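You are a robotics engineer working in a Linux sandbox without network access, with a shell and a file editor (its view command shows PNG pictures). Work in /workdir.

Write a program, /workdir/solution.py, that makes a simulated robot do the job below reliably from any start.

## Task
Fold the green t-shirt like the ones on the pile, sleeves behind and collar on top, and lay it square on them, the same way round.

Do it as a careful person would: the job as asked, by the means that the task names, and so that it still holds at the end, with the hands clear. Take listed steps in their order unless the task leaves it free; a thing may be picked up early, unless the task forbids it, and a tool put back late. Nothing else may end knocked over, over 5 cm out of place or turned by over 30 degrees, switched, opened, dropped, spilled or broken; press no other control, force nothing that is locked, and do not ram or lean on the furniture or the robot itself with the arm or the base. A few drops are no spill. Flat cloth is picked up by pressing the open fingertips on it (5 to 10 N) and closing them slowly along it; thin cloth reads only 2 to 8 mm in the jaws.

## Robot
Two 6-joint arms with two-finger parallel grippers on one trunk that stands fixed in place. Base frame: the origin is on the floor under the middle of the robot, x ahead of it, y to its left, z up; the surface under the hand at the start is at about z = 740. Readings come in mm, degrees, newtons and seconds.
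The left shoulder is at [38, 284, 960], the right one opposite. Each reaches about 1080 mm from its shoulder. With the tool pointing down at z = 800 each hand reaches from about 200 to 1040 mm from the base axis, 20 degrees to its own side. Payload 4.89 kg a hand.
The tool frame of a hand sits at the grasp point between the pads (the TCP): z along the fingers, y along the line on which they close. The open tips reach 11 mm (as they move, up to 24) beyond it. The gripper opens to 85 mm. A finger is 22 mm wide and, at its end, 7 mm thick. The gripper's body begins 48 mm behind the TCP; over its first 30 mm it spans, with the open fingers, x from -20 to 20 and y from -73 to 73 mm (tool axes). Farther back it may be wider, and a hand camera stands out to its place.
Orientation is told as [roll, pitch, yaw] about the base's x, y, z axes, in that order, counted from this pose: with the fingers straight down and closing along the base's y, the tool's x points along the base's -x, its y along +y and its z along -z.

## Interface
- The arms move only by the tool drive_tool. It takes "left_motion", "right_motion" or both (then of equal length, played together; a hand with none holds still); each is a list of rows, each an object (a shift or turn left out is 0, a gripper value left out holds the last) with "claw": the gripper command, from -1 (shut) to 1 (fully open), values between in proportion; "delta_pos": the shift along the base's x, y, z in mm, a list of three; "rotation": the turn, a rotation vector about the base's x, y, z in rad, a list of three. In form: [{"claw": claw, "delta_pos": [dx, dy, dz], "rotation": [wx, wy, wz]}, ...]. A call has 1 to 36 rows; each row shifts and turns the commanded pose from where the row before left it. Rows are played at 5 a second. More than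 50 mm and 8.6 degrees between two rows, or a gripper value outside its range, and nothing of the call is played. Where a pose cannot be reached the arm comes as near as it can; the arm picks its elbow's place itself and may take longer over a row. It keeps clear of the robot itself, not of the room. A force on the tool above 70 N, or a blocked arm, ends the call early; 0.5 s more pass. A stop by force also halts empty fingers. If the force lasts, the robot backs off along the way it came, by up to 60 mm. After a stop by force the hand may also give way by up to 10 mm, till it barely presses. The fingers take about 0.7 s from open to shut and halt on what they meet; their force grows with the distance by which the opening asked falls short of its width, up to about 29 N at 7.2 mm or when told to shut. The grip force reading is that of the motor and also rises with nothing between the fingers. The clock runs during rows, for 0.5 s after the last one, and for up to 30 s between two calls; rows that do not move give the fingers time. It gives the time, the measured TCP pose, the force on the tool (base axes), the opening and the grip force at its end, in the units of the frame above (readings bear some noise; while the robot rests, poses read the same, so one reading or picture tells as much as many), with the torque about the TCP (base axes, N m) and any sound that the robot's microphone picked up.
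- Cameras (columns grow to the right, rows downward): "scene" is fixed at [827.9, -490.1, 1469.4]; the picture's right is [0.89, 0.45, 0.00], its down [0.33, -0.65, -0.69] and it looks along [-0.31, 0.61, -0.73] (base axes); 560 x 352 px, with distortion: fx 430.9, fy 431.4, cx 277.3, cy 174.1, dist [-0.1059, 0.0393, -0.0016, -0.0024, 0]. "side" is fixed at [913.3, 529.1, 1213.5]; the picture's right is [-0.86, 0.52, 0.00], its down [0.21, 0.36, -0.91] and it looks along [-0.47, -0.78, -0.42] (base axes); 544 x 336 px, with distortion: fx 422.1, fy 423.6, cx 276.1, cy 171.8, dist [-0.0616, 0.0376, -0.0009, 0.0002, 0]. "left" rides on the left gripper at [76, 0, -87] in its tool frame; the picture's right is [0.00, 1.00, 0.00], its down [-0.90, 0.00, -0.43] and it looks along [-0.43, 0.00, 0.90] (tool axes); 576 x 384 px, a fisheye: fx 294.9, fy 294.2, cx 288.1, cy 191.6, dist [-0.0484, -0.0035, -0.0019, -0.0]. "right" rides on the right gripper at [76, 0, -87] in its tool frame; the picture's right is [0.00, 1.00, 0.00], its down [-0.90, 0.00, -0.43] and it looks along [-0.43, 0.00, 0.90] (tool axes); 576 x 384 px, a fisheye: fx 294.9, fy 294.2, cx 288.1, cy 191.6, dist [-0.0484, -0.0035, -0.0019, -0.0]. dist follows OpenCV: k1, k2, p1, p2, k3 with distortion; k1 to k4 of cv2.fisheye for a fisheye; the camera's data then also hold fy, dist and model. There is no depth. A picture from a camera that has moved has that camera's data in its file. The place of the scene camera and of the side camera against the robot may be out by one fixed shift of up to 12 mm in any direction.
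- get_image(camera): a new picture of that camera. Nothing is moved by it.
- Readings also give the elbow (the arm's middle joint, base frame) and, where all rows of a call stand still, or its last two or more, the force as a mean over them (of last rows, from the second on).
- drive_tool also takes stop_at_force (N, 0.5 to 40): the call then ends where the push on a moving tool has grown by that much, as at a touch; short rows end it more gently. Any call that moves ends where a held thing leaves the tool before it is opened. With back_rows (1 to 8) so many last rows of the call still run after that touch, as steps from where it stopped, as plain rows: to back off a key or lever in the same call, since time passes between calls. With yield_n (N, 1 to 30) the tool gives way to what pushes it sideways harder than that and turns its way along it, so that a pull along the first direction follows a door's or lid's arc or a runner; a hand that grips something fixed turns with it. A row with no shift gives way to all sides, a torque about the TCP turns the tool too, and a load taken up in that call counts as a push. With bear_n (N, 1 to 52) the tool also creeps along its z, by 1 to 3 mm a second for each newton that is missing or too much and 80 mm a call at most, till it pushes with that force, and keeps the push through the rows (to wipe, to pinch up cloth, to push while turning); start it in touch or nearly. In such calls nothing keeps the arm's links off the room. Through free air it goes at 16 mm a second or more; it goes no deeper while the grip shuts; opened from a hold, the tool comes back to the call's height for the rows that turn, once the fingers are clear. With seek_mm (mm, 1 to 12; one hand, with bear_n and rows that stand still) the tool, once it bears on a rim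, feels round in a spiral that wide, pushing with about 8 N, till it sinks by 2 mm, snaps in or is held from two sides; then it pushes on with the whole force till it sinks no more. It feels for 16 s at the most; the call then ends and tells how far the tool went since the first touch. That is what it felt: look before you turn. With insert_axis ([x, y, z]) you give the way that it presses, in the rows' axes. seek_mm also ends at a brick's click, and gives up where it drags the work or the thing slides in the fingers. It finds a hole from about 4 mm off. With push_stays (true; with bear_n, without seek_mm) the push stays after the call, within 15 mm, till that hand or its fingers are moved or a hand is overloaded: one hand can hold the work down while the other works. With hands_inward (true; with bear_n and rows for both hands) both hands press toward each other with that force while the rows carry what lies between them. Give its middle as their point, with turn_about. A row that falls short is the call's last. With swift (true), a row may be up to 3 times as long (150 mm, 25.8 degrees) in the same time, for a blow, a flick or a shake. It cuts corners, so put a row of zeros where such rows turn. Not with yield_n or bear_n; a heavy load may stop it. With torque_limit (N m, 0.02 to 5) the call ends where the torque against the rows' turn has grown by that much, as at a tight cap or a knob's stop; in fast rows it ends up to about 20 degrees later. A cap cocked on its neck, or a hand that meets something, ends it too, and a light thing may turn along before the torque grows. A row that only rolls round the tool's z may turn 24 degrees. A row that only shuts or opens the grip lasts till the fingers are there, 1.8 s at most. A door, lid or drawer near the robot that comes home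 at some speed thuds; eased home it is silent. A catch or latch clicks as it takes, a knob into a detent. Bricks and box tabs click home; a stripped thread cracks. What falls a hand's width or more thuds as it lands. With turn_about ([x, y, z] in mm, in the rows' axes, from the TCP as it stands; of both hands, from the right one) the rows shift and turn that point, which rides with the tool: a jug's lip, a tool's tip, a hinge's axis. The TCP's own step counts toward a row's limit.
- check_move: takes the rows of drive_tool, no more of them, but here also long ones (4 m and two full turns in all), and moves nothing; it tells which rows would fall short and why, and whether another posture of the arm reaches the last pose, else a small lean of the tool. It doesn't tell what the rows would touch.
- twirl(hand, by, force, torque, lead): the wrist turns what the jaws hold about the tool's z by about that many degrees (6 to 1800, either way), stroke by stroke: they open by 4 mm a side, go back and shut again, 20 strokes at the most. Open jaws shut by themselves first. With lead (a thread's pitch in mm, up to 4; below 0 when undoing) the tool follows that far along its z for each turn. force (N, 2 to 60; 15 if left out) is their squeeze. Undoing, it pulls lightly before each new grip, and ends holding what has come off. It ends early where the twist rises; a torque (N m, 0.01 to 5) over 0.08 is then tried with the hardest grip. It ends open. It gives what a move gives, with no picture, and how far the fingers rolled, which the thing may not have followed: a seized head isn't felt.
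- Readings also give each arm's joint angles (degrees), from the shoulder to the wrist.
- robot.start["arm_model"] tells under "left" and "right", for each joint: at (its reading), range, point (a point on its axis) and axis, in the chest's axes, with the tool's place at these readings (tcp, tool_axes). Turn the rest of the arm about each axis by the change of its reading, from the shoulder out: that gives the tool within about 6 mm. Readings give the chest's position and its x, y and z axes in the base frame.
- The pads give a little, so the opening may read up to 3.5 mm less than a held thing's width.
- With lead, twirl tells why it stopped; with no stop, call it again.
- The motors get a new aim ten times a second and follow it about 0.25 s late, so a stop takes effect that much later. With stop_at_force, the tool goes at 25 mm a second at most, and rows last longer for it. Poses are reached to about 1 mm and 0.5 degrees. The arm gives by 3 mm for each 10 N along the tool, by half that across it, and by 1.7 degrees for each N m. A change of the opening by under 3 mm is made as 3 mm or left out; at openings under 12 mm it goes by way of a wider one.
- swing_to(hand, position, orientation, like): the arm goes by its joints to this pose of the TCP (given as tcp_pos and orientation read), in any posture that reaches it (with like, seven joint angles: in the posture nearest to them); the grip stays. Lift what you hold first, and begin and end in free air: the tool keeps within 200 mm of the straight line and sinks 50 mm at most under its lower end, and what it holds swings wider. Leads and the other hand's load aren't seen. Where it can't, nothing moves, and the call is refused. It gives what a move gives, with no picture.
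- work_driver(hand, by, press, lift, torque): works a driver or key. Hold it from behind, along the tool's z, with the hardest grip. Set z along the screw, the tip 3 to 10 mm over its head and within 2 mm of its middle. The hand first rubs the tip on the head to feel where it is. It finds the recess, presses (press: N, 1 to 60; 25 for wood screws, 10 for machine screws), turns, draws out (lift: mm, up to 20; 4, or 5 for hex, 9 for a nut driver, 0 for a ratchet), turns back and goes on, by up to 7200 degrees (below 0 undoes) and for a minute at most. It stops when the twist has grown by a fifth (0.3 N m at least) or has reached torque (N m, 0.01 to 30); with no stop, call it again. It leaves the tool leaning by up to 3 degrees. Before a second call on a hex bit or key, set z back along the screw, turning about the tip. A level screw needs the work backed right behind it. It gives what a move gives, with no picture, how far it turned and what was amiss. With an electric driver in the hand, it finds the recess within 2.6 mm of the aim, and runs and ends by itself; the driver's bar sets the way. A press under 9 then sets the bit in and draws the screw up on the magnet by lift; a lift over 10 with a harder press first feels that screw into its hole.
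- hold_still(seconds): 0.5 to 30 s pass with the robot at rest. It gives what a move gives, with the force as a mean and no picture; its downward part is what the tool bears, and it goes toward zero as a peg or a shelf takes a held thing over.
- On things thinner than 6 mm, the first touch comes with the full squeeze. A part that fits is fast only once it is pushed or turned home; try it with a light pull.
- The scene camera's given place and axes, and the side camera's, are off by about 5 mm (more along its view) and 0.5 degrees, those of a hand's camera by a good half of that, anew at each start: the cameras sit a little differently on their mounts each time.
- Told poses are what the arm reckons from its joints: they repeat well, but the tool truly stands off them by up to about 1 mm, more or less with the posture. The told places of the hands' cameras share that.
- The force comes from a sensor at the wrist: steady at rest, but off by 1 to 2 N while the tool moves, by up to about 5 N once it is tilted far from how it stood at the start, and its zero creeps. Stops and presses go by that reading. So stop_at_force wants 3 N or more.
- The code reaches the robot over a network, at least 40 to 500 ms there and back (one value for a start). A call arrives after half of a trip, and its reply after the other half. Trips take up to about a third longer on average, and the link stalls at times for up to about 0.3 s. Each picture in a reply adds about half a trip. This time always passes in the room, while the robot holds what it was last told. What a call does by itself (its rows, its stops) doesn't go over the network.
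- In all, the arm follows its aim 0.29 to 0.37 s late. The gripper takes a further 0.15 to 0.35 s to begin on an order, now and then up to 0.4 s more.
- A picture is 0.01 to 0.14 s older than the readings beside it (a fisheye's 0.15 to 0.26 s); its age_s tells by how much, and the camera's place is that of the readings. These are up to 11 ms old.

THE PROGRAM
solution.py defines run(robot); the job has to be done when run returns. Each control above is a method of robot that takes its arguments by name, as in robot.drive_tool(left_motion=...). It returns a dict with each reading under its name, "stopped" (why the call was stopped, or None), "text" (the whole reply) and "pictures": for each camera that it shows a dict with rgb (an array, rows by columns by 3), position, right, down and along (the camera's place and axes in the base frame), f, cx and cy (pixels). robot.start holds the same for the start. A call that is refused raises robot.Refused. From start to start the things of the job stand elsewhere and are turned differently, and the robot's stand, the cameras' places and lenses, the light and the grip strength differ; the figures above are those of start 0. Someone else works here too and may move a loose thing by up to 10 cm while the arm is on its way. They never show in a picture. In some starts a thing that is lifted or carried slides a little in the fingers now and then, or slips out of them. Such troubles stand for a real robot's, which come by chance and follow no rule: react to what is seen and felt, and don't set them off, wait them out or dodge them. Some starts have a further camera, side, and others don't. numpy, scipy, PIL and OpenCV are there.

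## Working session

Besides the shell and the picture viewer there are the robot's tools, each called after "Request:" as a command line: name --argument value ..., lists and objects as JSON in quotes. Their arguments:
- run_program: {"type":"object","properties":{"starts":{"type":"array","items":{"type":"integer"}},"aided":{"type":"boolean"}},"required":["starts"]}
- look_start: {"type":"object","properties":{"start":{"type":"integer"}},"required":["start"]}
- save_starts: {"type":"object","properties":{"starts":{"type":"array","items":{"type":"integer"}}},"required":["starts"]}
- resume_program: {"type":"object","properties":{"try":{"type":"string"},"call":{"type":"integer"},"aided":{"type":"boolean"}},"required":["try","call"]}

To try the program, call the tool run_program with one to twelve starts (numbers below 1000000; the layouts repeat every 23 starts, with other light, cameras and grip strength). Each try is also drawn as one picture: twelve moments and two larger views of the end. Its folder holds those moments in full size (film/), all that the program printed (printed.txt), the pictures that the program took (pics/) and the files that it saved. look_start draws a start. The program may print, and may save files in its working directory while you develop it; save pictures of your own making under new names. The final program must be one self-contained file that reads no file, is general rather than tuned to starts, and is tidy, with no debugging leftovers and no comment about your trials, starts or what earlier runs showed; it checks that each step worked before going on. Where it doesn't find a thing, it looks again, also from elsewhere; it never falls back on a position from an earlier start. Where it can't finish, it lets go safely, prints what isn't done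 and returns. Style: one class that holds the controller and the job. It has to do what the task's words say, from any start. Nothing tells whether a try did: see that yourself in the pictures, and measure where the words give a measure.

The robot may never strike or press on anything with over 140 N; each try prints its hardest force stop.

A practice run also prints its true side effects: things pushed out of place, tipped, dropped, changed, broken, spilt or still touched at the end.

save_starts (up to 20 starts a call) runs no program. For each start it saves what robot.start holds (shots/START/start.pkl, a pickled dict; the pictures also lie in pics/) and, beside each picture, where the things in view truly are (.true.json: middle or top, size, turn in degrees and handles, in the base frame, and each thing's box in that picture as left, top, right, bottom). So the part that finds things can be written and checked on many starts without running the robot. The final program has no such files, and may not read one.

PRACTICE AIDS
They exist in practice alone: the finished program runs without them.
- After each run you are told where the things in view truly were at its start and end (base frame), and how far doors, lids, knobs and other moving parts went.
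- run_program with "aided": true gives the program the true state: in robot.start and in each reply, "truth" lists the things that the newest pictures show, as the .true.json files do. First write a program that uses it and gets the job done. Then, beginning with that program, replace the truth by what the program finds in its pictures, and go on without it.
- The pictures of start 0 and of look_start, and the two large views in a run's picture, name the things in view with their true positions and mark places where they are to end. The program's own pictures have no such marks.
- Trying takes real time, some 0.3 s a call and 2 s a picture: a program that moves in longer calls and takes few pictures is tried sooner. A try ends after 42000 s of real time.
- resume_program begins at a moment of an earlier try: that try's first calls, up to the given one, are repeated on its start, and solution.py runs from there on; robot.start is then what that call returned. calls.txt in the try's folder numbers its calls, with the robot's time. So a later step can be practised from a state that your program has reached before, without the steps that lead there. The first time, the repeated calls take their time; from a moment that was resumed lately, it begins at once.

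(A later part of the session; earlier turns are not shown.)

```bash
cd /workdir && wc -l core.py dev.py var.py && cat var.py
```

```text
  839 core.py
   67 dev.py
    2 var.py
  908 total

VAR={'71': {'LEAN3': -55.0}, '94': {'LEAN3': -55.0, 'DASH': 110.0}, '75': {'LEAN3': -40.0}, '98': {}, '81': {'LEAN3': -40.0}, '77': {}, '72': {}, '76': {'ONE': True}, '79': {'ONE': True, 'LEAN3': 35.0}, '82': {'ONE': True, 'LEAN3': -40.0}, '84': {'ONE': True, 'LEAN3': 55.0, 'OPEN3': 60.0}, '91': {'ONE': True, 'LEAN3': 35.0, 'OPEN3': 32.0}}
```

```bash
cd /workdir && sed -n 1,520p core.py
```

```text
"""Unfolds a crumpled t-shirt, folds it like those on the pile and lays it on them.

Lengths are in mm and angles in degrees, in the base frame. A hand pose is
[x, y, z, yaw, lean_x, lean_y]: the place of the shut fingertips, the turn about the
vertical, and how far the hand leans from the vertical toward +x and +y.
"""
import itertools

import cv2
import numpy as np
from scipy import ndimage, optimize
from scipy.spatial.transform import Rotation

TABLE = 740.0
TIP = 24.0
SIDE = {"left": 1.0, "right": -1.0}
HANDS = tuple(SIDE)
CELL = 2.0
GRID_X = np.arange(100.0, 1300.0, CELL)
GRID_Y = np.arange(-900.0, 1000.0, CELL)
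GRID = np.stack(np.meshgrid(GRID_X, GRID_Y, indexing="ij"), -1)


class Setback(Exception):
    """A step did not work out."""


def unit(degrees):
    return np.array([np.cos(np.radians(degrees)), np.sin(np.radians(degrees))])


def heading(vector):
    return float(np.degrees(np.arctan2(vector[1], vector[0])))


def wrap(degrees, period=360.0):
    return (degrees + period / 2) % period - period / 2


def claw_for(opening):
    return float(np.clip(opening / 42.6 - 1, -1, 1))


def place_of(cells):
    """Base x, y of (row, column) cells of the top view."""
    return np.asarray(cells, float) * CELL + [GRID_X[0], GRID_Y[0]]


def sample(image, points):
    """Values of a top view at base x, y points."""
    cells = (np.asarray(points, float) - [GRID_X[0], GRID_Y[0]]) / CELL
    return ndimage.map_coordinates(image, np.moveaxis(cells, -1, 0).reshape(2, -1), order=1,
                                   mode="nearest").reshape(cells.shape[:-1])


def largest(mask):
    count, labels, stats, _ = cv2.connectedComponentsWithStats(mask.astype(np.uint8))
    return labels == 1 + np.argmax(stats[1:, cv2.CC_STAT_AREA]) if count > 1 else mask.astype(bool)


def outline_of(mask):
    """Anticlockwise outline of a blob, with points about 2 mm apart."""
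    contours, _ = cv2.findContours(mask.astype(np.uint8), cv2.RETR_EXTERNAL, cv2.CHAIN_APPROX_NONE)
    line = place_of(max(contours, key=len)[:, 0, ::-1])
    if cv2.contourArea(line.astype(np.float32), True) < 0:
        line = line[::-1]
    line = ndimage.gaussian_filter1d(line, 1.0, axis=0, mode="wrap")
    line = np.vstack([line, line[:1]])
    run = np.r_[0, np.cumsum(np.linalg.norm(np.diff(line, axis=0), axis=1))]
    at = np.arange(0, run[-1], 2.0)
    return np.c_[np.interp(at, run, line[:, 0]), np.interp(at, run, line[:, 1])]


def depth_of(mask):
    """Distance from a blob's outline: positive inside, negative outside."""
    mask = mask.astype(np.uint8)
    inside = cv2.distanceTransform(mask, cv2.DIST_L2, cv2.DIST_MASK_PRECISE)
    outside = cv2.distanceTransform(1 - mask, cv2.DIST_L2, cv2.DIST_MASK_PRECISE)
    return CELL * np.where(mask, inside - 0.5, 0.5 - outside)


def to_base(frame, along, across=0.0):
    """A frame is [x, y, heading]; its first axis points to the collar."""
    return frame[:2] + np.multiply.outer(along, unit(frame[2])) + np.multiply.outer(across, unit(frame[2] + 90))


def to_frame(frame, points):
    return (points - frame[:2]) @ np.c_[unit(frame[2]), unit(frame[2] + 90)]


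def points_along(polygon, spacing=6.0):
    corners = np.vstack([polygon, polygon[:1]])
    return np.vstack([np.linspace(a, b, 1 + int(np.linalg.norm(b - a) / spacing), endpoint=False)
                      for a, b in zip(corners, corners[1:])])


def hull_of(mask):
    corners = cv2.convexHull(np.argwhere(mask)[:, ::-1].astype(np.int32))
    return cv2.fillConvexPoly(np.zeros(mask.shape, np.uint8), corners, 1).astype(bool)


def box_of(mask, way):
    """A frame in the middle of a four-sided blob, along its sides that head roughly this way, and its size."""
    frame, outline = np.r_[GRID[mask].mean(0), way], outline_of(mask)
    for _ in range(3):
        line = to_frame(frame, outline)
        ends = np.percentile(line[:, 0], [2, 98])
        middle = line[np.abs(line[:, 0] - ends.mean()) < 0.33 * np.ptp(ends)]
        edges = [middle[side * (middle[:, 1] - middle[:, 1].mean()) > 0] for side in (1, -1)]
        slopes, offsets = np.transpose([np.polyfit(*edge.T, 1) for edge in edges])
        frame = np.r_[to_base(frame, ends.mean(), offsets.mean()), frame[2] + np.degrees(np.arctan(slopes.mean()))]
    return frame, np.array([np.ptp(ends), np.ptp(offsets)]) + CELL


def corners_of(frame, size):
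    return to_base(frame, *(np.array([[1, 1, -1, -1], [1, -1, -1, 1]]) * np.reshape(size, (2, 1)) / 2))


def fit_shape(mask, polygon, headings, held=None):
    """The frame in which a polygon holds a blob and shares the most outline with it.
    `held` is a frame on the edge that the hands laid down last; that edge is a fold and is not shared."""
    cell, size = 4.0, 300
    filled = cv2.fillPoly(np.zeros((size, size), np.uint8), [np.int32((polygon[:, ::-1] / cell + size / 3) * 16)], 1, shift=4)
    depth = (depth_of(filled) * cell / CELL).astype(np.float32)
    middle = GRID[mask].mean(0)
    line = outline_of(mask)[::2]
    free = np.ones(len(line)) if held is None else 1.0 * (to_frame(held, line)[:, 0] < -45)
    terms = [(np.exp(-(depth / 9) ** 2), free), (np.clip((depth + 10) / 30, -2, 0), np.ones(len(line)))]

    def score(frame):
        cells = to_frame(frame, line).T / cell + size / 3
        return sum(ndimage.map_coordinates(merit, cells, order=1, mode="nearest") @ weights for merit, weights in terms)

    frames = []
    for way in headings:
        cells = to_frame(np.r_[middle, way], line) / cell
        corner = cells.min(0)
        cells = np.minimum(np.round(cells - corner), size - 2).astype(int)
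        scores = 0
        for merit, weights in terms:
            stencil = np.zeros(cells.max(0) + 1, np.float32)
            np.add.at(stencil, tuple(cells.T), weights)
            scores = scores + cv2.matchTemplate(merit, stencil, cv2.TM_CCORR)
        shift = (np.array(np.unravel_index(np.argmax(scores), scores.shape)) - size / 3 - corner) * cell
        frames.append(np.r_[to_base(np.r_[middle, way], *-shift), way])
    fits = [optimize.minimize(lambda frame: -score(frame), start, method="Nelder-Mead", options={
        "initial_simplex": np.vstack([start, start + np.diag([4, 4, 1.5])]), "xatol": 0.2, "fatol": 0.1})
        for start in sorted(frames, key=score)[-5:]]
    return min(fits, key=lambda fit: fit.fun).x


def pixels_of(picture, points):
    """Where base points show in a hand camera's picture, and their angle off its axis."""
    rays = points - np.asarray(picture["position"])
    x, y, z = (rays @ np.asarray(picture[axis]) for axis in ("right", "down", "along"))
    radius = np.hypot(x, y) + 1e-9
    angle = np.arctan2(radius, z)
    scale = angle * np.polyval([*picture["dist"][3::-1], 1.0], angle ** 2) / radius
    return picture["cx"] + picture["f"] * x * scale, picture["cy"] + picture["fy"] * y * scale, angle


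def free_of_fingers(picture, opening):
    """The part of a hand camera's picture that the gripper leaves free."""
    rows, columns = np.indices(picture["rgb"].shape[:2])
    side = np.abs(columns - picture["cx"]) / picture["f"]
    down = (rows - picture["cy"]) / picture["fy"]
    free = down < 0.115
    if opening > 80:
        free |= down < np.interp(side, [0, 0.18, 0.27, 0.28, 0.42, 0.55, 0.75, 0.9],
                                 [0.53, 0.53, 0.45, 0.115, 0.115, 0.29, 0.33, 0.6])
    return free


def top_view(picture, height):
    """A picture laid out on the level plane at a height: its colours and how far to trust each cell."""
    points = np.dstack([GRID, np.full(GRID.shape[:2], height)])
    column, row, angle = pixels_of(picture, points)
    column, row = column.astype(np.float32), row.astype(np.float32)
    colours = cv2.remap(picture["rgb"], column, row, cv2.INTER_LINEAR).astype(np.float32)
    free = cv2.remap(free_of_fingers(picture, picture["opening"]).astype(np.float32), column, row, cv2.INTER_LINEAR)
    rays = points - np.asarray(picture["position"])
    steep = np.abs(rays[..., 2]) / np.linalg.norm(rays, axis=-1)
    return colours, ((free > 0.99) & (angle < 1.0)) * steep ** 12


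def greenness(colours):
    red, green, blue = np.moveaxis(colours, -1, 0)
    return np.clip(0.5 + 4 * ((green - np.maximum(red, blue)) / (green + red + 20) - 0.035), 0, 1)


def redness(colours):
    red, green, blue = np.moveaxis(colours, -1, 0)
    return np.clip(0.5 + 4 * ((red + blue - 2 * green) / (red + green + 20) - 0.15), 0, 1) * (red > 1.3 * blue)


def blend(pictures, height, measure):
    """A measure of colour in the top view, merged from several pictures, and the cells that were seen."""
    views = [top_view(picture, height) for picture in pictures]
    weight = sum(trust for _, trust in views)
    return sum(measure(colours) * trust for colours, trust in views) / np.maximum(weight, 1e-12), weight > 0


def turn_of(poses):
    poses = np.atleast_2d(poses)
    zero = np.zeros(len(poses))
    return (Rotation.from_rotvec(np.c_[-poses[:, 5], poses[:, 4], zero], degrees=True)
            * Rotation.from_rotvec(np.c_[zero, zero, poses[:, 3]], degrees=True))


def arm_balls(hand, poses):
    """Balls that cover the arm at each pose, their radii, and how far each pose is within reach."""
    poses, side = np.atleast_2d(poses), SIDE[hand]
    axes = turn_of(poses).as_matrix()
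    x, y, z = -axes[:, :, 0], axes[:, :, 1], -axes[:, :, 2]
    shoulder = np.array([60.0, 420.0 * side, 960.0])
    tcp = poses[:, :3] - TIP * z
    wrist = tcp - 242 * z
    offset = wrist - shoulder
    swing = np.arctan2(offset[:, 1], offset[:, 0]) + side * np.arcsin(
        np.minimum(134 / np.hypot(offset[:, 0], offset[:, 1]), 1))
    ahead = np.c_[np.cos(swing), np.sin(swing), 0 * swing]
    outward = side * np.c_[-np.sin(swing), np.cos(swing), 0 * swing]
    link = side * np.cross(z, outward)
    link /= np.linalg.norm(link, axis=1, keepdims=True)
    knuckle = wrist - 100 * link
    cuff = knuckle + 127 * outward
    run, rise = ((knuckle - shoulder) * ahead).sum(1), knuckle[:, 2] - shoulder[2]
    stretch = np.hypot(run, rise)
    raised = np.arctan2(rise, run) + np.arccos(np.clip((425 ** 2 + stretch ** 2 - 392 ** 2) / (850 * stretch), -1, 1))
    elbow = shoulder + 425 * (np.cos(raised)[:, None] * ahead + np.outer(np.sin(raised), [0, 0, 1]))
    roll = np.degrees(np.arctan2((link * y).sum(1), -(link * x).sum(1)))
    balls = [(elbow, 65), (elbow - 135 * outward, 65)]
    balls += [(elbow + (cuff - elbow) * part, 45) for part in (0.2, 0.4, 0.6, 0.8, 1.0)]
    balls += [((cuff + knuckle) / 2, 45), (knuckle - 15 * link, 50), ((knuckle + wrist) / 2, 45),
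              (wrist - 20 * z, 47), (wrist + 40 * z, 45), (wrist + 100 * z, 42), (wrist + 155 * z, 40),
              (tcp - 50 * z + 45 * y, 26), (tcp - 50 * z - 45 * y, 26), (tcp, 24), (tcp + 84 * x - 103 * z, 33)]
    slack = np.minimum.reduce([808 - stretch, run - 150, 3 * (165 - np.abs(roll))])
    return (np.stack([centre for centre, _ in balls], 1).astype(np.float32),
            np.array([radius for _, radius in balls], np.float32), slack)


def room_between(left, right, radii):
    """Least distance between two sets of arm balls, broadcast over their leading axes."""
    apart = np.linalg.norm(left[..., :, None, :] - right[..., None, :, :], axis=-1)
    return (apart - radii[:, None] - radii[None, :]).min((-2, -1))


class ShirtFolder:
    """The controller and the job."""

    OPENING = 34.0
    PRESS = 7.0
    ROOM = 25.0
    # Half the flat shirt's outline, from the middle of the hem to the middle of the collar, in body widths.
    HALF = np.array([[0, 0], [0, 0.5], [0.835, 0.5], [0.825, 0.62], [1.105, 0.737], [1.245, 0.5], [1.39, 0.15], [1.345, 0]])
    HEM, CUFF, SHOULDER, NECK = 1, 4, 5, 6

    def __init__(self, robot):
        self.robot = robot
        self.state = robot.start
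        self.near, self.far, self.left_edge = 200.0, 880.0, 300.0
        self.pile = self.pile_size = self.pile_top = self.width = None
        self.pictures = []
        self.gripping = []

    def note(self, text, **shown):
        print(f"{self.state['t']:.0f} s: {text}")

    # ---- Motion

    def pose(self, hand):
        turn = Rotation.from_euler("xyz", self.state[f"{hand}_orientation"], degrees=True)
        up = turn.apply([0, 0, 1.0])
        lean = up[:2] * np.degrees(np.arccos(min(up[2], 1.0))) / max(np.hypot(*up[:2]), 1e-9)
        yaw = (turn_of([0, 0, 0, 0, *lean]).inv() * turn).as_rotvec(degrees=True)[0, 2]
        return np.r_[np.array(self.state[f"{hand}_tcp_pos"]) - TIP * up, yaw, lean]

    def holds(self, hand):
        return hand in self.gripping and 0.7 < self.state[f"{hand}_finger_gap"] < 28

    def check_grips(self):
        if not all(self.holds(hand) for hand in self.gripping):
            raise Setback("a hand has no cloth in it")

    def drive(self, rows, **options):
        for first in range(0, len(next(iter(rows.values()))), 36):
            self.state = self.robot.drive_tool(
                **{f"{hand}_motion": motion[first:first + 36] for hand, motion in rows.items()}, **options)
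            if self.state["stopped"]:
                return False
        return True

    def move(self, tracks, openings=None, step=48.0, rest=0, **options):
        """Takes each hand through its poses, all in step. Openings, one a pose, are reached on the way."""
        last = {hand: self.pose(hand) for hand in tracks}
        last_opening = {hand: self.state[f"{hand}_finger_gap"] for hand in tracks}
        rows = {hand: [] for hand in tracks}
        for index, goals in enumerate(zip(*tracks.values())):
            goals = dict(zip(tracks, np.array(goals, float)))
            turns = {hand: np.linalg.norm(goal[3:] - last[hand][3:]) for hand, goal in goals.items()}
            count = int(np.ceil(max(max((np.linalg.norm(goal[:3] - last[hand][:3]) + 0.42 * turns[hand]) / step,
                                        turns[hand] / 8.2, 1e-3) for hand, goal in goals.items())))
            for hand, goal in goals.items():
                poses = np.linspace(last[hand], goal, count + 1)
                turn = turn_of(poses)
                shifts = np.diff(poses[:, :3] + turn.apply([0, 0, TIP]), axis=0)
                for number, (shift, rotation) in enumerate(zip(shifts, (turn[1:] * turn[:-1].inv()).as_rotvec())):
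                    rows[hand].append({"delta_pos": shift.tolist(), "rotation": rotation.tolist()})
                    if openings is not None and openings[index] is not None:
                        rows[hand][-1]["claw"] = claw_for(
                            np.interp(number + 1, [0, count], [last_opening[hand], openings[index]]))
                last[hand] = goal
                if openings is not None and openings[index] is not None:
                    last_opening[hand] = openings[index]
        for motion in rows.values():
            motion += [{"delta_pos": [0, 0, 0]}] * rest
        if not self.drive(rows, **options):
            if "stop_at_force" in options:
                return False
            raise Setback(f"a move ended early ({self.state['stopped']})")
        if any(np.linalg.norm(self.pose(hand)[:3] - last[hand][:3]) > 20 for hand in tracks):
            raise Setback("a hand did not get where it was sent")
        return True

    def usable(self, hand, poses):
        """Arm balls at these poses, and which poses are in reach and clear of the wall and the table."""
        balls, radii, slack = arm_balls(hand, poses)
        wall = self.far - np.where(balls[:, :, 2] + radii > TABLE + 170, 75, 15)
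        clear = (balls[:, :, 0] + radii < wall).all(1) & (balls[:, [-1, -3, -4], 2] - radii[[-1, -3, -4]] > TABLE + np.array([10, 4, 4])).all(1)
        return balls, radii, clear & (slack > 0)

    def lean_for(self, aims, former=None, pinching=False):
        """Leans the hands as little off their aims as reach and each other demand. Gives cost and poses.
        A hand without an aim is taken to be parked."""
        found = {}
        for hand, aim in aims.items():
            if pinching:
                leans = np.outer([0, 10, -10, 20, -20, 30, -30, 40, -40], unit(aim[3]))
            else:
                leans = np.array([aim[4:], [0, 0]] + [size * unit(way) for size in (12, 22, 33, 45, 62) for way in range(0, 360, 45)])
            poses = np.c_[np.tile(aim[:4], (len(leans), 1)), leans]
            balls, radii, good = self.usable(hand, poses)
            if not good.any():
                return np.inf, None
            cost = np.linalg.norm(leans - aim[4:], axis=1)
            if former is not None:
                cost = cost + 0.4 * np.linalg.norm(poses[:, 4:] - former[hand][4:], axis=1)
            found[hand] = poses[good], balls[good], cost[good]
        for hand in HANDS:
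            if hand not in found:
                balls, radii, _ = arm_balls(hand, self.parked(hand))
                found[hand] = None, balls, np.zeros(1)
        room = room_between(found["left"][1][:, None], found["right"][1][None], radii)
        cost = np.where(room > self.ROOM, found["left"][2][:, None] + found["right"][2][None], np.inf)
        best = np.unravel_index(np.argmin(cost), cost.shape)
        return cost[best], {hand: found[hand][0][i] for hand, i in zip(HANDS, best) if hand in aims}

    def fit_tracks(self, tracks, former=None, limit=np.inf):
        """Leans for whole tracks, which begin with a pinch unless they follow on former poses.
        Gives the worst cost and the tracks."""
        worst, fitted = 0.0, {hand: [] for hand in tracks}
        for aims in zip(*tracks.values()):
            cost, former = self.lean_for(dict(zip(tracks, aims)), former, former is None)
            if cost >= limit:
                return np.inf, None
            worst = max(worst, cost)
            for hand in tracks:
                fitted[hand].append(former[hand])
        return worst, fitted

    def carry(self, tracks, **options):
        """Moves hands that hold the cloth, leaning them as needed, and checks that they still hold it."""
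        _, fitted = self.fit_tracks(tracks, {hand: self.pose(hand) for hand in tracks})
        if fitted is None:
            raise Setback("the way is out of reach")
        self.move(fitted, **options)
        self.check_grips()

    def above(self, hand, pose, height):
        """A pose so much higher, drawn in toward the robot where the reach demands it."""
        poses = pose + np.outer(np.arange(0, 70, 10), [-1, 0, 0, 0, 0, 0]) + [0, 0, height, 0, 0, 0]
        return poses[np.argmax(np.minimum(arm_balls(hand, poses)[2], 0))]

    def parked(self, hand):
        return np.array([430.0, max(480.0, self.left_edge - 90) if hand == "left" else -430.0, 1100.0, 0, 0, 0])

    def travel(self, goals, opening=None):
        """Takes empty hands to poses above the table by a way on which the arms do not meet."""
        here = {hand: self.pose(hand) for hand in HANDS}
        goals = {**here, **goals}
        raised = {hand: self.above(hand, pose, max(TABLE + 90 - pose[2], 0)) for hand, pose in here.items()}
        aside = {hand: self.parked(hand) for hand in HANDS}
        routes = [[]]
        for one, other in (HANDS, HANDS[::-1]):
            routes.append([{one: goals[one], other: raised[other]}])
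            routes.append([{one: aside[one], other: raised[other]}, {one: aside[one], other: goals[other]}])
        routes.append([aside])
        best = None
        for route in routes:
            stops = [raised, *route, goals]
            poses = {hand: np.vstack([np.linspace(a[hand], b[hand], 16) for a, b in zip(stops, stops[1:])])
                     for hand in HANDS}
            (left, radii, left_slack), (right, _, right_slack) = (arm_balls(hand, poses[hand]) for hand in HANDS)
            room = min(room_between(left, right, radii).min(), 30 + left_slack.min(), 30 + right_slack.min(), 18)
            if best is None or room > best[0]:
                best = room, stops
        stops = [stop for stop in best[1] if any(np.abs(stop[hand] - here[hand]).max() > 1 for hand in HANDS)]
        if stops:
            self.move({hand: [stop[hand] for stop in stops] for hand in HANDS}, [opening] * len(stops), rest=1)

    # ---- Seeing

    def snap(self, hand):
        reply = self.robot.get_image(camera=hand)
        return {**reply["pictures"][hand], "opening": self.state[f"{hand}_finger_gap"]}

    def look(self, centre, height=430.0, apart=160.0):
        """Brings both cameras above a place and takes their pictures."""
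        x = min(centre[0] - 0.12 * height, self.far - 170)
        for drawn_in in range(0, 400, 40):
            aims = {hand: [x - drawn_in * (hand == "left" and centre[1] < -200),
                           centre[1] + apart * SIDE[hand] - drawn_in * np.sign(centre[1]), TABLE + height, 0, 0, 0]
                    for hand in HANDS}
            cost, poses = self.lean_for(aims)
            if cost <= 32:
                break
        self.travel(poses, 85.2)
        self.pictures = [self.snap(hand) for hand in HANDS]

    def cloth(self, height=TABLE + 3, pictures=None):
        """The shirt's blob in the top view, print included."""
        green, _ = blend(pictures or self.pictures, height, greenness)
        on_table = (GRID[..., 0] > self.near - 120) & (GRID[..., 0] < self.far)
        return ndimage.binary_fill_holes(largest((cv2.GaussianBlur(green, (0, 0), 0.7) > 0.5) & on_table))

    def print_area(self, pictures=None):
        """How much white print shows amid the green, in square mm."""
        pictures = pictures or self.pictures
        white, _ = blend(pictures, TABLE + 3, lambda c: (c[..., 2] > 0.8 * c[..., 0]) & (c[..., 0] > 0.9 * c[..., 1])
                         & (c[..., 1] > 90))
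        return float(((white > 0.5) & (depth_of(self.cloth(pictures=pictures)) > 8)).sum() * CELL ** 2)

    def find_table(self):
        def woodiness(colours):
            red, _, blue = np.moveaxis(colours, -1, 0)
            return ((red - blue > 0.14 * (red + blue)) & (red > 60)) | (red > 235)

        wood, _ = blend(self.pictures, TABLE, woodiness)
        top = largest(cv2.morphologyEx((wood > 0.5).astype(np.uint8), cv2.MORPH_OPEN, np.ones((9, 9))))
        if top.sum() * CELL ** 2 < 2e5:
            raise Setback("the table is not in view")
        columns = np.flatnonzero(top.sum(0) * CELL > 250)
        self.near = float(np.percentile(GRID_X[top[:, columns].argmax(0)], 40))
        rows = np.flatnonzero((GRID_X > self.near + 20) & (GRID_X < self.near + 400))
        self.left_edge = float(np.percentile(GRID_Y[-1 - top[rows, ::-1].argmax(1)], 60))
        self.far = float(np.percentile(GRID_X[-1 - top[::-1, columns].argmax(0)], 60))

    def find_pile(self, pictures):
        """Place, size and height of the pile's top shirt, from two pictures."""
        def top_shirt(views, height):
            return ndimage.binary_fill_holes(largest(blend(views, height, redness)[0] > 0.5))

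        heights = np.array([TABLE + 20, TABLE + 60])
        masks = [[top_shirt([picture], height) for picture in pictures] for height in heights]
        if not all(2e4 < mask.sum() * CELL ** 2 < 8e4 for pair in masks for mask in pair):
            raise Setback("the pile is not in view")
        low, high = (GRID[a].mean(0) - GRID[b].mean(0) for a, b in masks)
        rim = float(np.interp(low @ (low - high) / ((low - high) @ (low - high)), [-1, 2], [TABLE - 20, TABLE + 100]))
        self.pile_top = rim + 10
        mask = top_shirt(pictures, rim - 4)
        _, sides, way = cv2.minAreaRect(outline_of(mask).astype(np.float32))
        self.pile, self.pile_size = box_of(mask, way + 90 * (sides[1] > sides[0]))
        line = to_frame(self.pile, outline_of(mask))
        notch = [self.pile_size[0] / 2 - np.median(end * line[(np.abs(line[:, 1]) < 20) & (end * line[:, 0] > 0), 0])
                 for end in (1, -1)]
        self.pile[2] = wrap(self.pile[2] + 180 * (notch[1] > notch[0]))
        self.note(f"pile at {self.pile.round()}, {self.pile_size.round()} mm, top {self.pile_top:.0f}", mask=mask)

    def look_at_pile(self, centre):
        pictures = []
        here = self.pose("right")[:2]
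        ends = sorted((np.array([min(centre[0] - 40, self.far - 170), centre[1] + shift]) for shift in (90, -90)),
                      key=lambda end: np.linalg.norm(end - here))
        for end in ends:
            _, poses = self.lean_for({"right": [*end, TABLE + 290, 0, 0, 0], "left": self.parked("left")})
            if poses is None:
                raise Setback("the pile is out of reach")
            self.travel(poses, 85.2)
            pictures.append(self.snap("right"))
        return pictures

    def survey(self):
        """Finds the table's edges, the pile and the free place to work in."""
        middle = (self.pose("left")[1] + self.pose("right")[1]) / 2
        self.pictures = []
        for lean in (10, -12):
            self.travel({hand: np.array([480, middle + 250 * SIDE[hand], TABLE + 400, 0, lean, 0]) for hand in HANDS}, 85.2)
            self.pictures += [self.snap(hand) for hand in HANDS]
        self.find_table()
        self.note(f"table from x {self.near:.0f} to {self.far:.0f}, up to y {self.left_edge:.0f}")
        pile = largest(blend(self.pictures, TABLE + 30, redness)[0] > 0.5)
        if pile.sum() * CELL ** 2 < 5e3:
            raise Setback("the pile is not in view")
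        self.find_pile(self.look_at_pile(GRID[pile].mean(0)))
        self.width = 1.39 * self.pile_size[0]

    def work_place(self):
        """Where the hem is to lie when the shirt is spread, collar near, between the pile and the table's end."""
        hem = np.array([max(self.near + 25, 340) + 1.44 * self.width, min(0, self.left_edge - 255), 180])
        while hem[1] < self.left_edge - 255:
            outline = to_frame(self.pile, to_base(hem, *points_along(self.shape()).T))
            if (np.abs(outline) - self.pile_size / 2).max(1).min() > 45 and hem[1] > self.pile_edge():
                break
            hem[1] += 5
        return hem[:2]

    def pile_edge(self):
        return float(corners_of(self.pile, self.pile_size)[:, 1].max())

    def floor_at(self, place):
```

```bash
cd /workdir && sed -n 520,840p core.py
```

```text
    def floor_at(self, place):
        """The height of what lies under the cloth within a finger's reach of a place."""
        return self.pile_top if (np.abs(to_frame(self.pile, place)) < self.pile_size / 2 + 32).all() else TABLE

    def shape(self, folded=()):
        """The shirt's outline in its frame, with these sides (+1, -1) folded in."""
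        half = self.HALF * self.width
        narrow = np.vstack([half[:self.HEM + 1], half[self.SHOULDER:]])
        narrow[2, 0] = np.interp(self.pile_size[1] / 2, *narrow[[3, 2], ::-1].T)
        narrow[1:3, 1] = self.pile_size[1] / 2
        return np.vstack([narrow if 1 in folded else half, ((narrow if -1 in folded else half) * [1, -1])[-2:0:-1]])

    def misfits(self, mask, frame, folded=()):
        """How far the hem, the sides and the collar end lie off the shape, each at its worst but for a few points."""
        points = points_along(self.shape(folded))
        off = np.abs(sample(depth_of(mask), to_base(frame, *points.T)))
        along, across = points.T / self.width
        parts = [(along < 0.01) & (np.abs(across) < 0.4), (along > 0.15) & (along < 0.75), (along > 1.25) & (np.abs(across) < 0.3)]
        return np.array([np.percentile(off[part], 85) for part in parts])

    # ---- Gripping

    def plan_grips(self, choices, limit=np.inf):
        """Picks the easiest of several choices, each a cost and a grip for each hand that takes part. A grip is a
        closing heading and a track that begins at the pinch, with yaws counted from there. Gives the tracks or None."""
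        options = []
        for cost, grips in choices:
            ways = [[(0.6 * abs(off) + 0.02 * abs(yaw + 60 * SIDE[hand]), np.array(track, float) + [0, 0, 0, yaw, 0, 0])
                     for off in (0, -20, 20, -40, 40) for yaw in wrap(closing + off - 90, 180) + np.array([-180, 0, 180])
                     if abs(yaw) < 165] for hand, (closing, track) in grips.items()]
            options += [(cost + sum(extra for extra, _ in pick), dict(zip(grips, (track for _, track in pick))))
                        for pick in itertools.product(*ways)]
        best = None
        for cost, tracks in sorted(options, key=lambda option: option[0]):
            if cost >= limit:
                break
            extra, fitted = self.fit_tracks(tracks, limit=limit - cost)
            if fitted is not None:
                limit, best = cost + extra, fitted
        return best

    def drift_at(self, hand, place, height):
        """How far the cloth round a place lies off where the last look showed it, as a hovering hand sees it."""
        green, seen = blend([self.snap(hand)], height, greenness)
        points = GRID[seen & (np.linalg.norm(GRID - place, axis=-1) < 55)]
        if len(points) < 300:
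            return np.zeros(2)
        now = sample(green, points) > 0.5
        then = cv2.GaussianBlur(np.float32(blend(self.pictures, height, greenness)[0] > 0.5), (0, 0), 0.8)
        shifts = np.array(list(itertools.product(np.arange(-14, 15, 2.0), repeat=2)))
        errors = np.array([np.abs(sample(then, points - shift) - now).mean() for shift in shifts])
        best = np.argmin(errors + 6e-4 * np.linalg.norm(shifts, axis=1))
        self.note(f"{hand} drift {shifts[best]} error {errors[best]:.2f}")
        if errors[best] > 0.2:
            raise Setback("the cloth is not where it was seen")
        return shifts[best]

    def pinch(self, plan, inward, opening, height):
        """Pinches cloth of a height where the tracks begin. The finger on the inward side keeps its place.
        A hand that comes up empty tries again, wider and farther in."""
        poses = {hand: track[0] for hand, track in plan.items()}
        self.travel({hand: self.above(hand, poses[hand], 85) if hand in poses else self.parked(hand) for hand in HANDS}, opening)
        poses = {hand: pose + [*self.drift_at(hand, pose[:2], pose[2] + height), 0, 0, 0, 0] for hand, pose in poses.items()}
        ways = {hand: unit(pose[3] + 90) * np.copysign(1, unit(pose[3] + 90) @ inward[hand]) for hand, pose in poses.items()}
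        for _ in range(3):
            on_table = all(pose[2] == TABLE for pose in poses.values())
            self.move({hand: [pose + [0, 0, 6 if on_table else 14, 0, 0, 0]] for hand, pose in poses.items()}, step=30)
            self.gripping = list(plan)
            self.drive({hand: [{"delta_pos": [0, 0, -0.1]}] * (3 if on_table else 8)
                        + [{"claw": claw_for(gap), "delta_pos": [*(ways[hand] * opening / 12), 0.2]}
                           for gap in np.linspace(opening, 0, 7)[1:]]
                        + [{"delta_pos": [0, 0, 0.1]}] * 2 for hand in poses}, bear_n=self.PRESS)
            self.note("pinched " + ", ".join(f"{self.state[hand + '_finger_gap']} mm at {self.pose(hand).round()}" for hand in poses))
            poses = {hand: pose + [*(6 * ways[hand]), 0, 0, 0, 0] for hand, pose in poses.items() if not self.holds(hand)}
            if not poses:
                return
            opening += 10
            self.move({hand: [self.above(hand, pose, 45)] * 4 for hand, pose in poses.items()}, [None] + [opening] * 3)
        raise Setback("a pinch came up empty")

    def let_go(self, hands, opening=22.0):
        """Opens a little and lifts the hands."""
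        self.before_release(hands)
        poses = {hand: self.pose(hand) for hand in hands}
        self.gripping = [hand for hand in self.gripping if hand not in hands]
        self.drive({hand: [{"claw": claw_for(opening)}] for hand in hands})
        self.move({hand: [self.above(hand, pose, height) for height in (30, 90)] for hand, pose in poses.items()}, step=30)

    def before_release(self, hands):
        pass

    def inside(self, mask, place, depth):
        """The point nearest to a place that lies so deep in a blob."""
        points = GRID[depth_of(mask) >= depth]
        return points[np.argmin(np.linalg.norm(points - place, axis=1))]

    # ---- Unfolding

    # The way of the hands as they lay a hanging shirt out: how far before the end, and how high.
    LAY = [(425, 470), (425, 405), (365, 320), (255, 190), (135, 80), (45, 30), (0, 12)]
    BITE, WIDE, HEM_BITE, HEM_OPEN = 13.0, 40.0, 12.0, 30.0

    def tension(self):
        line = self.pose("left")[:3] - self.pose("right")[:3]
        pull = np.array(self.state["right_wrist_force"]) - np.array(self.state["left_wrist_force"])
        return float(pull @ line / np.linalg.norm(line) / 2)

    def pick_grips(self, mask, frame, shun_hem):
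        """Two places to hang the shirt from: the hem's corners if they show, else other ends of its outline.
        Also tells whether they are the hem's, of which the first is on the frame's left."""
        depth = depth_of(mask)
        shared = np.abs(sample(depth, to_base(frame, *points_along(self.shape()).T))) < 12
        self.note(f"shared {shared.mean():.2f}")
        if shared.mean() > 0.3 and mask.sum() * CELL ** 2 > 0.75 * self.width ** 2:
            pairs = [((self.HEM, 1), (self.HEM, -1))] + [
                ((one, side), (other, side * turn)) for one, other, turn in (
                    (self.CUFF, self.NECK, -1), (self.CUFF, self.CUFF, -1), (self.CUFF, self.HEM, 1), (self.CUFF, self.NECK, 1))
                for side in (1, -1)]
            for pair in pairs[shun_hem:]:
                marks = np.array([to_base(frame, *(self.HALF[mark] * [1, side] * self.width)) for mark, side in pair])
                hem = pair is pairs[0]
                if (np.abs(sample(depth, marks)) < (55 if hem else 35)).all():
                    return [self.inside(mask, mark, self.HEM_BITE if hem else self.BITE) for mark in marks], hem
        rim = place_of(cv2.convexHull(np.argwhere(depth >= self.BITE).astype(np.int32))[:, 0])
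        chords = np.linalg.norm(rim[:, None] - rim[None], axis=-1)
        return list(rim[list(np.unravel_index(np.argmax(chords), chords.shape))]), False

    def pair_tracks(self, stops, span):
        """Tracks of two hands a span apart. A stop is their middle, their height and the heading from right to left."""
        return {hand: np.array([[*(middle + SIDE[hand] * span / 2 * unit(line)), TABLE + z, line, 0, 0]
                                for middle, z, line in stops]) for hand in HANDS}

    def lay_stops(self, end, line):
        """The stops of a lay that ends in a frame, after a first one at which the shirt is drawn taut."""
        drop = 0 if end[2] == 0 else 45
        hang = to_base(end, -295.0)
        hang[0] = min(hang[0], 600)
        return [(hang, 490 - drop, line)] + [(to_base(end, -run), z - drop * z / 470, line) for run, z in self.LAY]

    def cross_lay(self, line):
        """Where a lay along the table ends best, so that the hands can swap the corners that trail."""
        near_hand = "left" if line else "right"
        costs = {}
        for y in np.arange(self.left_edge - 40, min(self.pile_edge() + 400, self.left_edge - 41), -40):
            end = np.array([max(self.near + 45, 350) + 145, y, 90])
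            cost, _ = self.fit_tracks(self.pair_tracks([(middle, z, line) for middle, z, _ in self.lay_stops(end, line)[2::5]], 290),
                                      {hand: np.zeros(6) for hand in HANDS})
            corner = [end[0] + 165, y - (300 if line else 360), TABLE, 45 * SIDE[near_hand], 0, 0]
            costs[tuple(end)] = cost + self.lean_for({near_hand: corner})[0] + 0.02 * abs(y - self.work_place()[1] - 200)
        return np.array(min(costs, key=costs.get))

    def plan_lay(self, places, owners, lays):
        """Plans to take places in one of these orders of hands and to lay them out in one of these ways."""
        choices = []
        for order, (end, line) in itertools.product(owners, lays):
            held = dict(zip(order, places))
            first = wrap(heading(held["left"] - held["right"]) - 90) + 90
            if abs(first - 90) > 125:
                continue
            stops = self.lay_stops(end, line)
            middle, span = np.mean(places, axis=0), np.linalg.norm(places[0] - places[1])
            rising = [(middle + part * (stops[0][0] - middle), 150 + part * (stops[0][1] - 150), first + part * (line - first))
                      for part in (0.25, 0.5, 0.75, 1)]
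            parts = [self.pair_tracks([(middle, 0, first), (middle, 150, first)], span),
                     self.pair_tracks(rising, np.clip(span - 25, 200, 260)), self.pair_tracks(stops[2::5], 295)]
            tracks = {hand: np.vstack([part[hand] for part in parts]) - [0, 0, 0, first, 0, 0] for hand in HANDS}
            for hand, track in tracks.items():
                track[0, 2] = self.floor_at(held[hand])
            choices.append((0.1 * abs(line - first), {hand: (first + 90, tracks[hand]) for hand in HANDS}))
        return self.plan_grips(choices)

    def spread(self, mask, places, hem, face_up, height):
        """Lifts the shirt by two places, draws it taut and lays it out. Hem corners that the hands can take the
        right way round are laid ahead, which leaves the shirt face down with the collar near. Else it is laid along
        the table, where either hand can take either corner next. Gives the frame in which the lay ended."""
        lays = [(np.r_[self.work_place() - [15, 0], 0], 90)]
        plan = self.plan_lay(places, [HANDS if face_up else HANDS[::-1]], lays) if hem else None
        if plan is None:
            lays = [(self.cross_lay(line), line) for line in (180, 0)]
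            plan = self.plan_lay(places, [HANDS, HANDS[::-1]], lays)
        if plan is None:
            raise Setback("the shirt is out of reach")
        ends = {hand: track[-1] for hand, track in plan.items()}
        end, line = min(lays, key=lambda lay: abs(wrap(lay[1] - heading(ends["left"] - ends["right"]))))
        stops = self.lay_stops(end, line)
        self.note(f"lay ends at {end.round()} line {line}")

        def tracks(stops, span):
            return {hand: track + [0, 0, 0, ends[hand][3] - line, 0, 0] for hand, track in self.pair_tracks(stops, span).items()}

        inward = {hand: GRID[mask].mean(0) - track[0][:2] for hand, track in plan.items()}
        self.pinch(plan, inward, self.HEM_OPEN if hem else self.WIDE, height)
        self.move({hand: track[1:-2] for hand, track in plan.items()}, rest=3)
        self.check_grips()
        span = np.linalg.norm(self.pose("left")[:2] - self.pose("right")[:2])
        slack, pull = self.tension(), 0.0
        while span < 480 and pull < 1.3:
            span += 18 if pull > 0.4 or hem else 26
            self.carry(tracks(stops[:1], span), rest=2)
            pull = self.tension() - slack
            self.note(f"span {span:.0f} tension {pull:.2f} slack {slack:.2f}")
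        self.before_release([])
        self.carry(tracks(stops[1:], span - min(4 + 3 * pull, 16)), step=42)
        self.let_go(HANDS)
        return end

    # ---- Folding

    BULGE, INSET, LEAN, DROP, NARROW, OPEN1, HEM_IN = 8.0, 16.0, 40.0, 16.0, 4.0, 26.0, 6.0
    LEAN2, OPEN2, APART, OVER, SIDE2, END2 = 40.0, 34.0, 4.0, 22.0, 20.0, 20.0
    OPEN3, INSET3, SIDE3, SLOW, SHORT, ONE, LEAN3, DASH = 44.0, 8.0, 20.0, 26.0, 7.0, False, 0.0, 0.0

    def turn_over(self, folds, way, lean, drop, opening, height, apart=0.0):
        """Pinches places and lays each over a crease, in the direction of a unit vector.
        A fold is a place and a point on its crease. Tells whether they could be reached."""
        grips = []
        for place, crease in folds:
            held = place + way * opening / 2
            arm = (crease - held) @ way
            outward = place - np.mean([place for place, _ in folds], axis=0)
            held = held + apart * outward / max(np.linalg.norm(outward), 1)
            track = [[*place, TABLE, 0, 0, 0]]
            for part, rise in ((0.25, 0.45), (0.8, 0.8), (1.3, 0.65), (1.75, 0.3)):
                track.append([*(held + way * arm * part), TABLE + max(rise * arm, 4) + drop * part / 2, 0, *(way * lean * part / 2)])
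            track.append([*(held + way * (2 * arm - self.BULGE)), TABLE + drop, 0, *(way * lean)])
            grips.append((heading(way), track))
        plan = self.plan_grips([(0, dict(zip(order, grips))) for order in itertools.permutations(HANDS, len(grips))])
        if plan is None:
            return False
        self.pinch(plan, {hand: way for hand in plan}, opening, height)
        self.move({hand: track[1:] for hand, track in plan.items()}, step=32, rest=1)
        self.check_grips()
        self.let_go(list(plan))
        return True

    def through_collar(self, mask, frame):
        """The frame turned about the hem's middle so that it runs through the middle of the collar."""
        points = points_along(self.shape())
        points = points[(points[:, 0] > 1.25 * self.width) & (np.abs(points[:, 1]) < 0.3 * self.width)]
        depth, turns = depth_of(mask), np.arange(-3.5, 3.6, 0.25)
        errors = [sample(depth, to_base(frame + [0, 0, turn], *points.T)).std() for turn in turns]
        return frame + [0, 0, turns[np.argmin(errors)]]

    def fold_side(self, mask, frame, side):
        line = to_frame(frame, outline_of(mask))
        hem = np.median(line[(np.abs(line[:, 1] - side * 90) < 30) & (line[:, 0] < 100), 0])
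        edge = line[(np.abs(line[:, 0] - hem - 33) < 12) & (line[:, 1] * side > 0)]
        sleeve = line[line[:, 0] > 0.95 * self.width]
        reach = (sleeve[:, 1] * side).max()
        outer = sleeve[sleeve[:, 1] * side > reach - 25].mean(0)
        half = self.pile_size[1] / 2 - self.NARROW
        folds = [(self.inside(mask, to_base(frame, outer[0], outer[1] - side * 8), 16), to_base(frame, 0.0, side * half)),
                 (to_base(frame, hem + 28.0, np.median(edge[:, 1]) - side * self.INSET), to_base(frame, 0.0, side * (half - self.HEM_IN)))]
        manner = -side * unit(frame[2] + 90), self.LEAN, self.DROP, self.OPEN1, 4
        if not (self.turn_over(folds, *manner) or all(self.turn_over([fold], *manner) for fold in folds)):
            raise Setback("the fold is out of reach")

    def tuck_in(self, mask, frame):
        """Folds in the worst of what sticks out beside the creases. Tells whether there was any."""
        line = to_frame(frame, outline_of(mask))
        middle = np.mean([np.median(line[side * line[:, 1] > 50, 1]) for side in (1, -1)])
        beyond = np.abs(line[:, 1] - middle) - self.pile_size[1] / 2
        self.note(f"strip middle {middle:.0f} beyond {np.percentile(beyond[beyond > -30], [10, 50, 90, 100]).round()}")
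        if beyond.max() < 10:
            return False
        along, across = line[np.argmax(beyond)]
        side = np.sign(across)
        along = np.clip(along, line[:, 0].min() + 16, line[:, 0].max() - 16)
        place = to_base(frame, along, across - side * 5)
        crease = to_base(frame, along, middle + side * (self.pile_size[1] / 2 - 24 + 0.2 * beyond.max()))
        return self.turn_over([(place, crease)], -side * unit(frame[2] + 90), self.LEAN, 20.0, 22.0, 6)

    def fold_half(self, mask, frame):
        """Folds the collar's half onto the hem's. Gives roughly the frame of the folded shirt."""
        line = to_frame(frame, outline_of(mask))
        top = line[:, 0].max()
        crease = to_base(frame, top - self.pile_size[0] - self.OVER)
        end = line[line[:, 0] > top - 110]
        places = []
        for side in (1, -1):
            across = side * (np.percentile(side * end[:, 1], 85) - self.SIDE2)
            places.append(to_base(frame, end[np.abs(end[:, 1] - across) < 6, 0].max() - self.END2, across))
        manner = -unit(frame[2]), self.LEAN2, 24.0, self.OPEN2, 8, self.APART
        if not (self.turn_over([(place, crease) for place in places], *manner)
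                or self.turn_over([(np.mean(places, axis=0), crease)], *manner)):
            raise Setback("the fold is out of reach")
        return np.r_[crease - unit(frame[2]) * self.pile_size[0] / 2, wrap(frame[2] + 180)]

    # ---- Stacking

    def lay_on_pile(self, frame, size):
        """Hangs the folded shirt from its fold and lays it on the pile, collar end first."""
        bite = self.INSET3 + self.OPEN3 / 2
        length, top, turn = size[0] - bite, self.pile_top, wrap(self.pile[2] - frame[2])
        offsets = {"right": 0.0} if self.ONE else {hand: SIDE[hand] * (size[1] / 2 - self.SIDE3) for hand in HANDS}
        fold = -size[0] / 2
        places = {hand: to_base(frame, fold + self.INSET3, across) for hand, across in offsets.items()}
        tracks = {hand: [[*place, self.floor_at(place), 0, 0, 0]] for hand, place in places.items()}
        for run, z, part in ((30, self.floor_at(frame[:2]) + 90, 0.4), (110, top + length + 50, 1)):
            for hand, across in offsets.items():
                tracks[hand].append([*to_base(frame, fold + bite + run, across), z, 0, *(part * self.LEAN3 * unit(frame[2]))])
        for run, z, part in ((length + 25 - self.DASH, length + 50, 1), (length + 15, length - 10, 1), (0.7 * length, 0.55 * length, 0.8),
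                             (0.35 * length, 0.25 * length, 0.4), (15, 20, 0), (0, 14, 0)):
            aims = {hand: to_base(self.pile, fold + bite - self.SHORT + run + 0.7 * part * self.LEAN3, across) for hand, across in offsets.items()}
            inward = np.array([60.0, 420.0]) - aims.get("left", np.array([160.0, 420.0]))
            inward *= max(1 - np.interp(top + z, [800, 900], [1086, 1094]) / np.linalg.norm(inward), 0)
            self.note(f"drawn in {inward.round()}")
            for hand, aim in aims.items():
                tracks[hand].append([*(aim + inward), top + z, turn, *(part * self.LEAN3 * unit(self.pile[2]))])
        plan = self.plan_grips([(0, {hand: (frame[2], track) for hand, track in tracks.items()})])
        if plan is None:
            raise Setback("the pile is out of reach")
        self.note("carry " + str({hand: np.array(track)[[0, 4, -1]].round().tolist() for hand, track in plan.items()}))
        self.pinch(plan, {hand: unit(frame[2]) for hand in plan}, self.OPEN3, 16)
        self.move({hand: track[1:4] for hand, track in plan.items()}, step=self.SLOW, rest=3)
        self.check_grips()
        self.before_release([])
        self.move({hand: track[4:] for hand, track in plan.items()}, step=48 if self.DASH else self.SLOW, rest=1)
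        self.check_grips()
        self.let_go(list(plan), 32.0)
```

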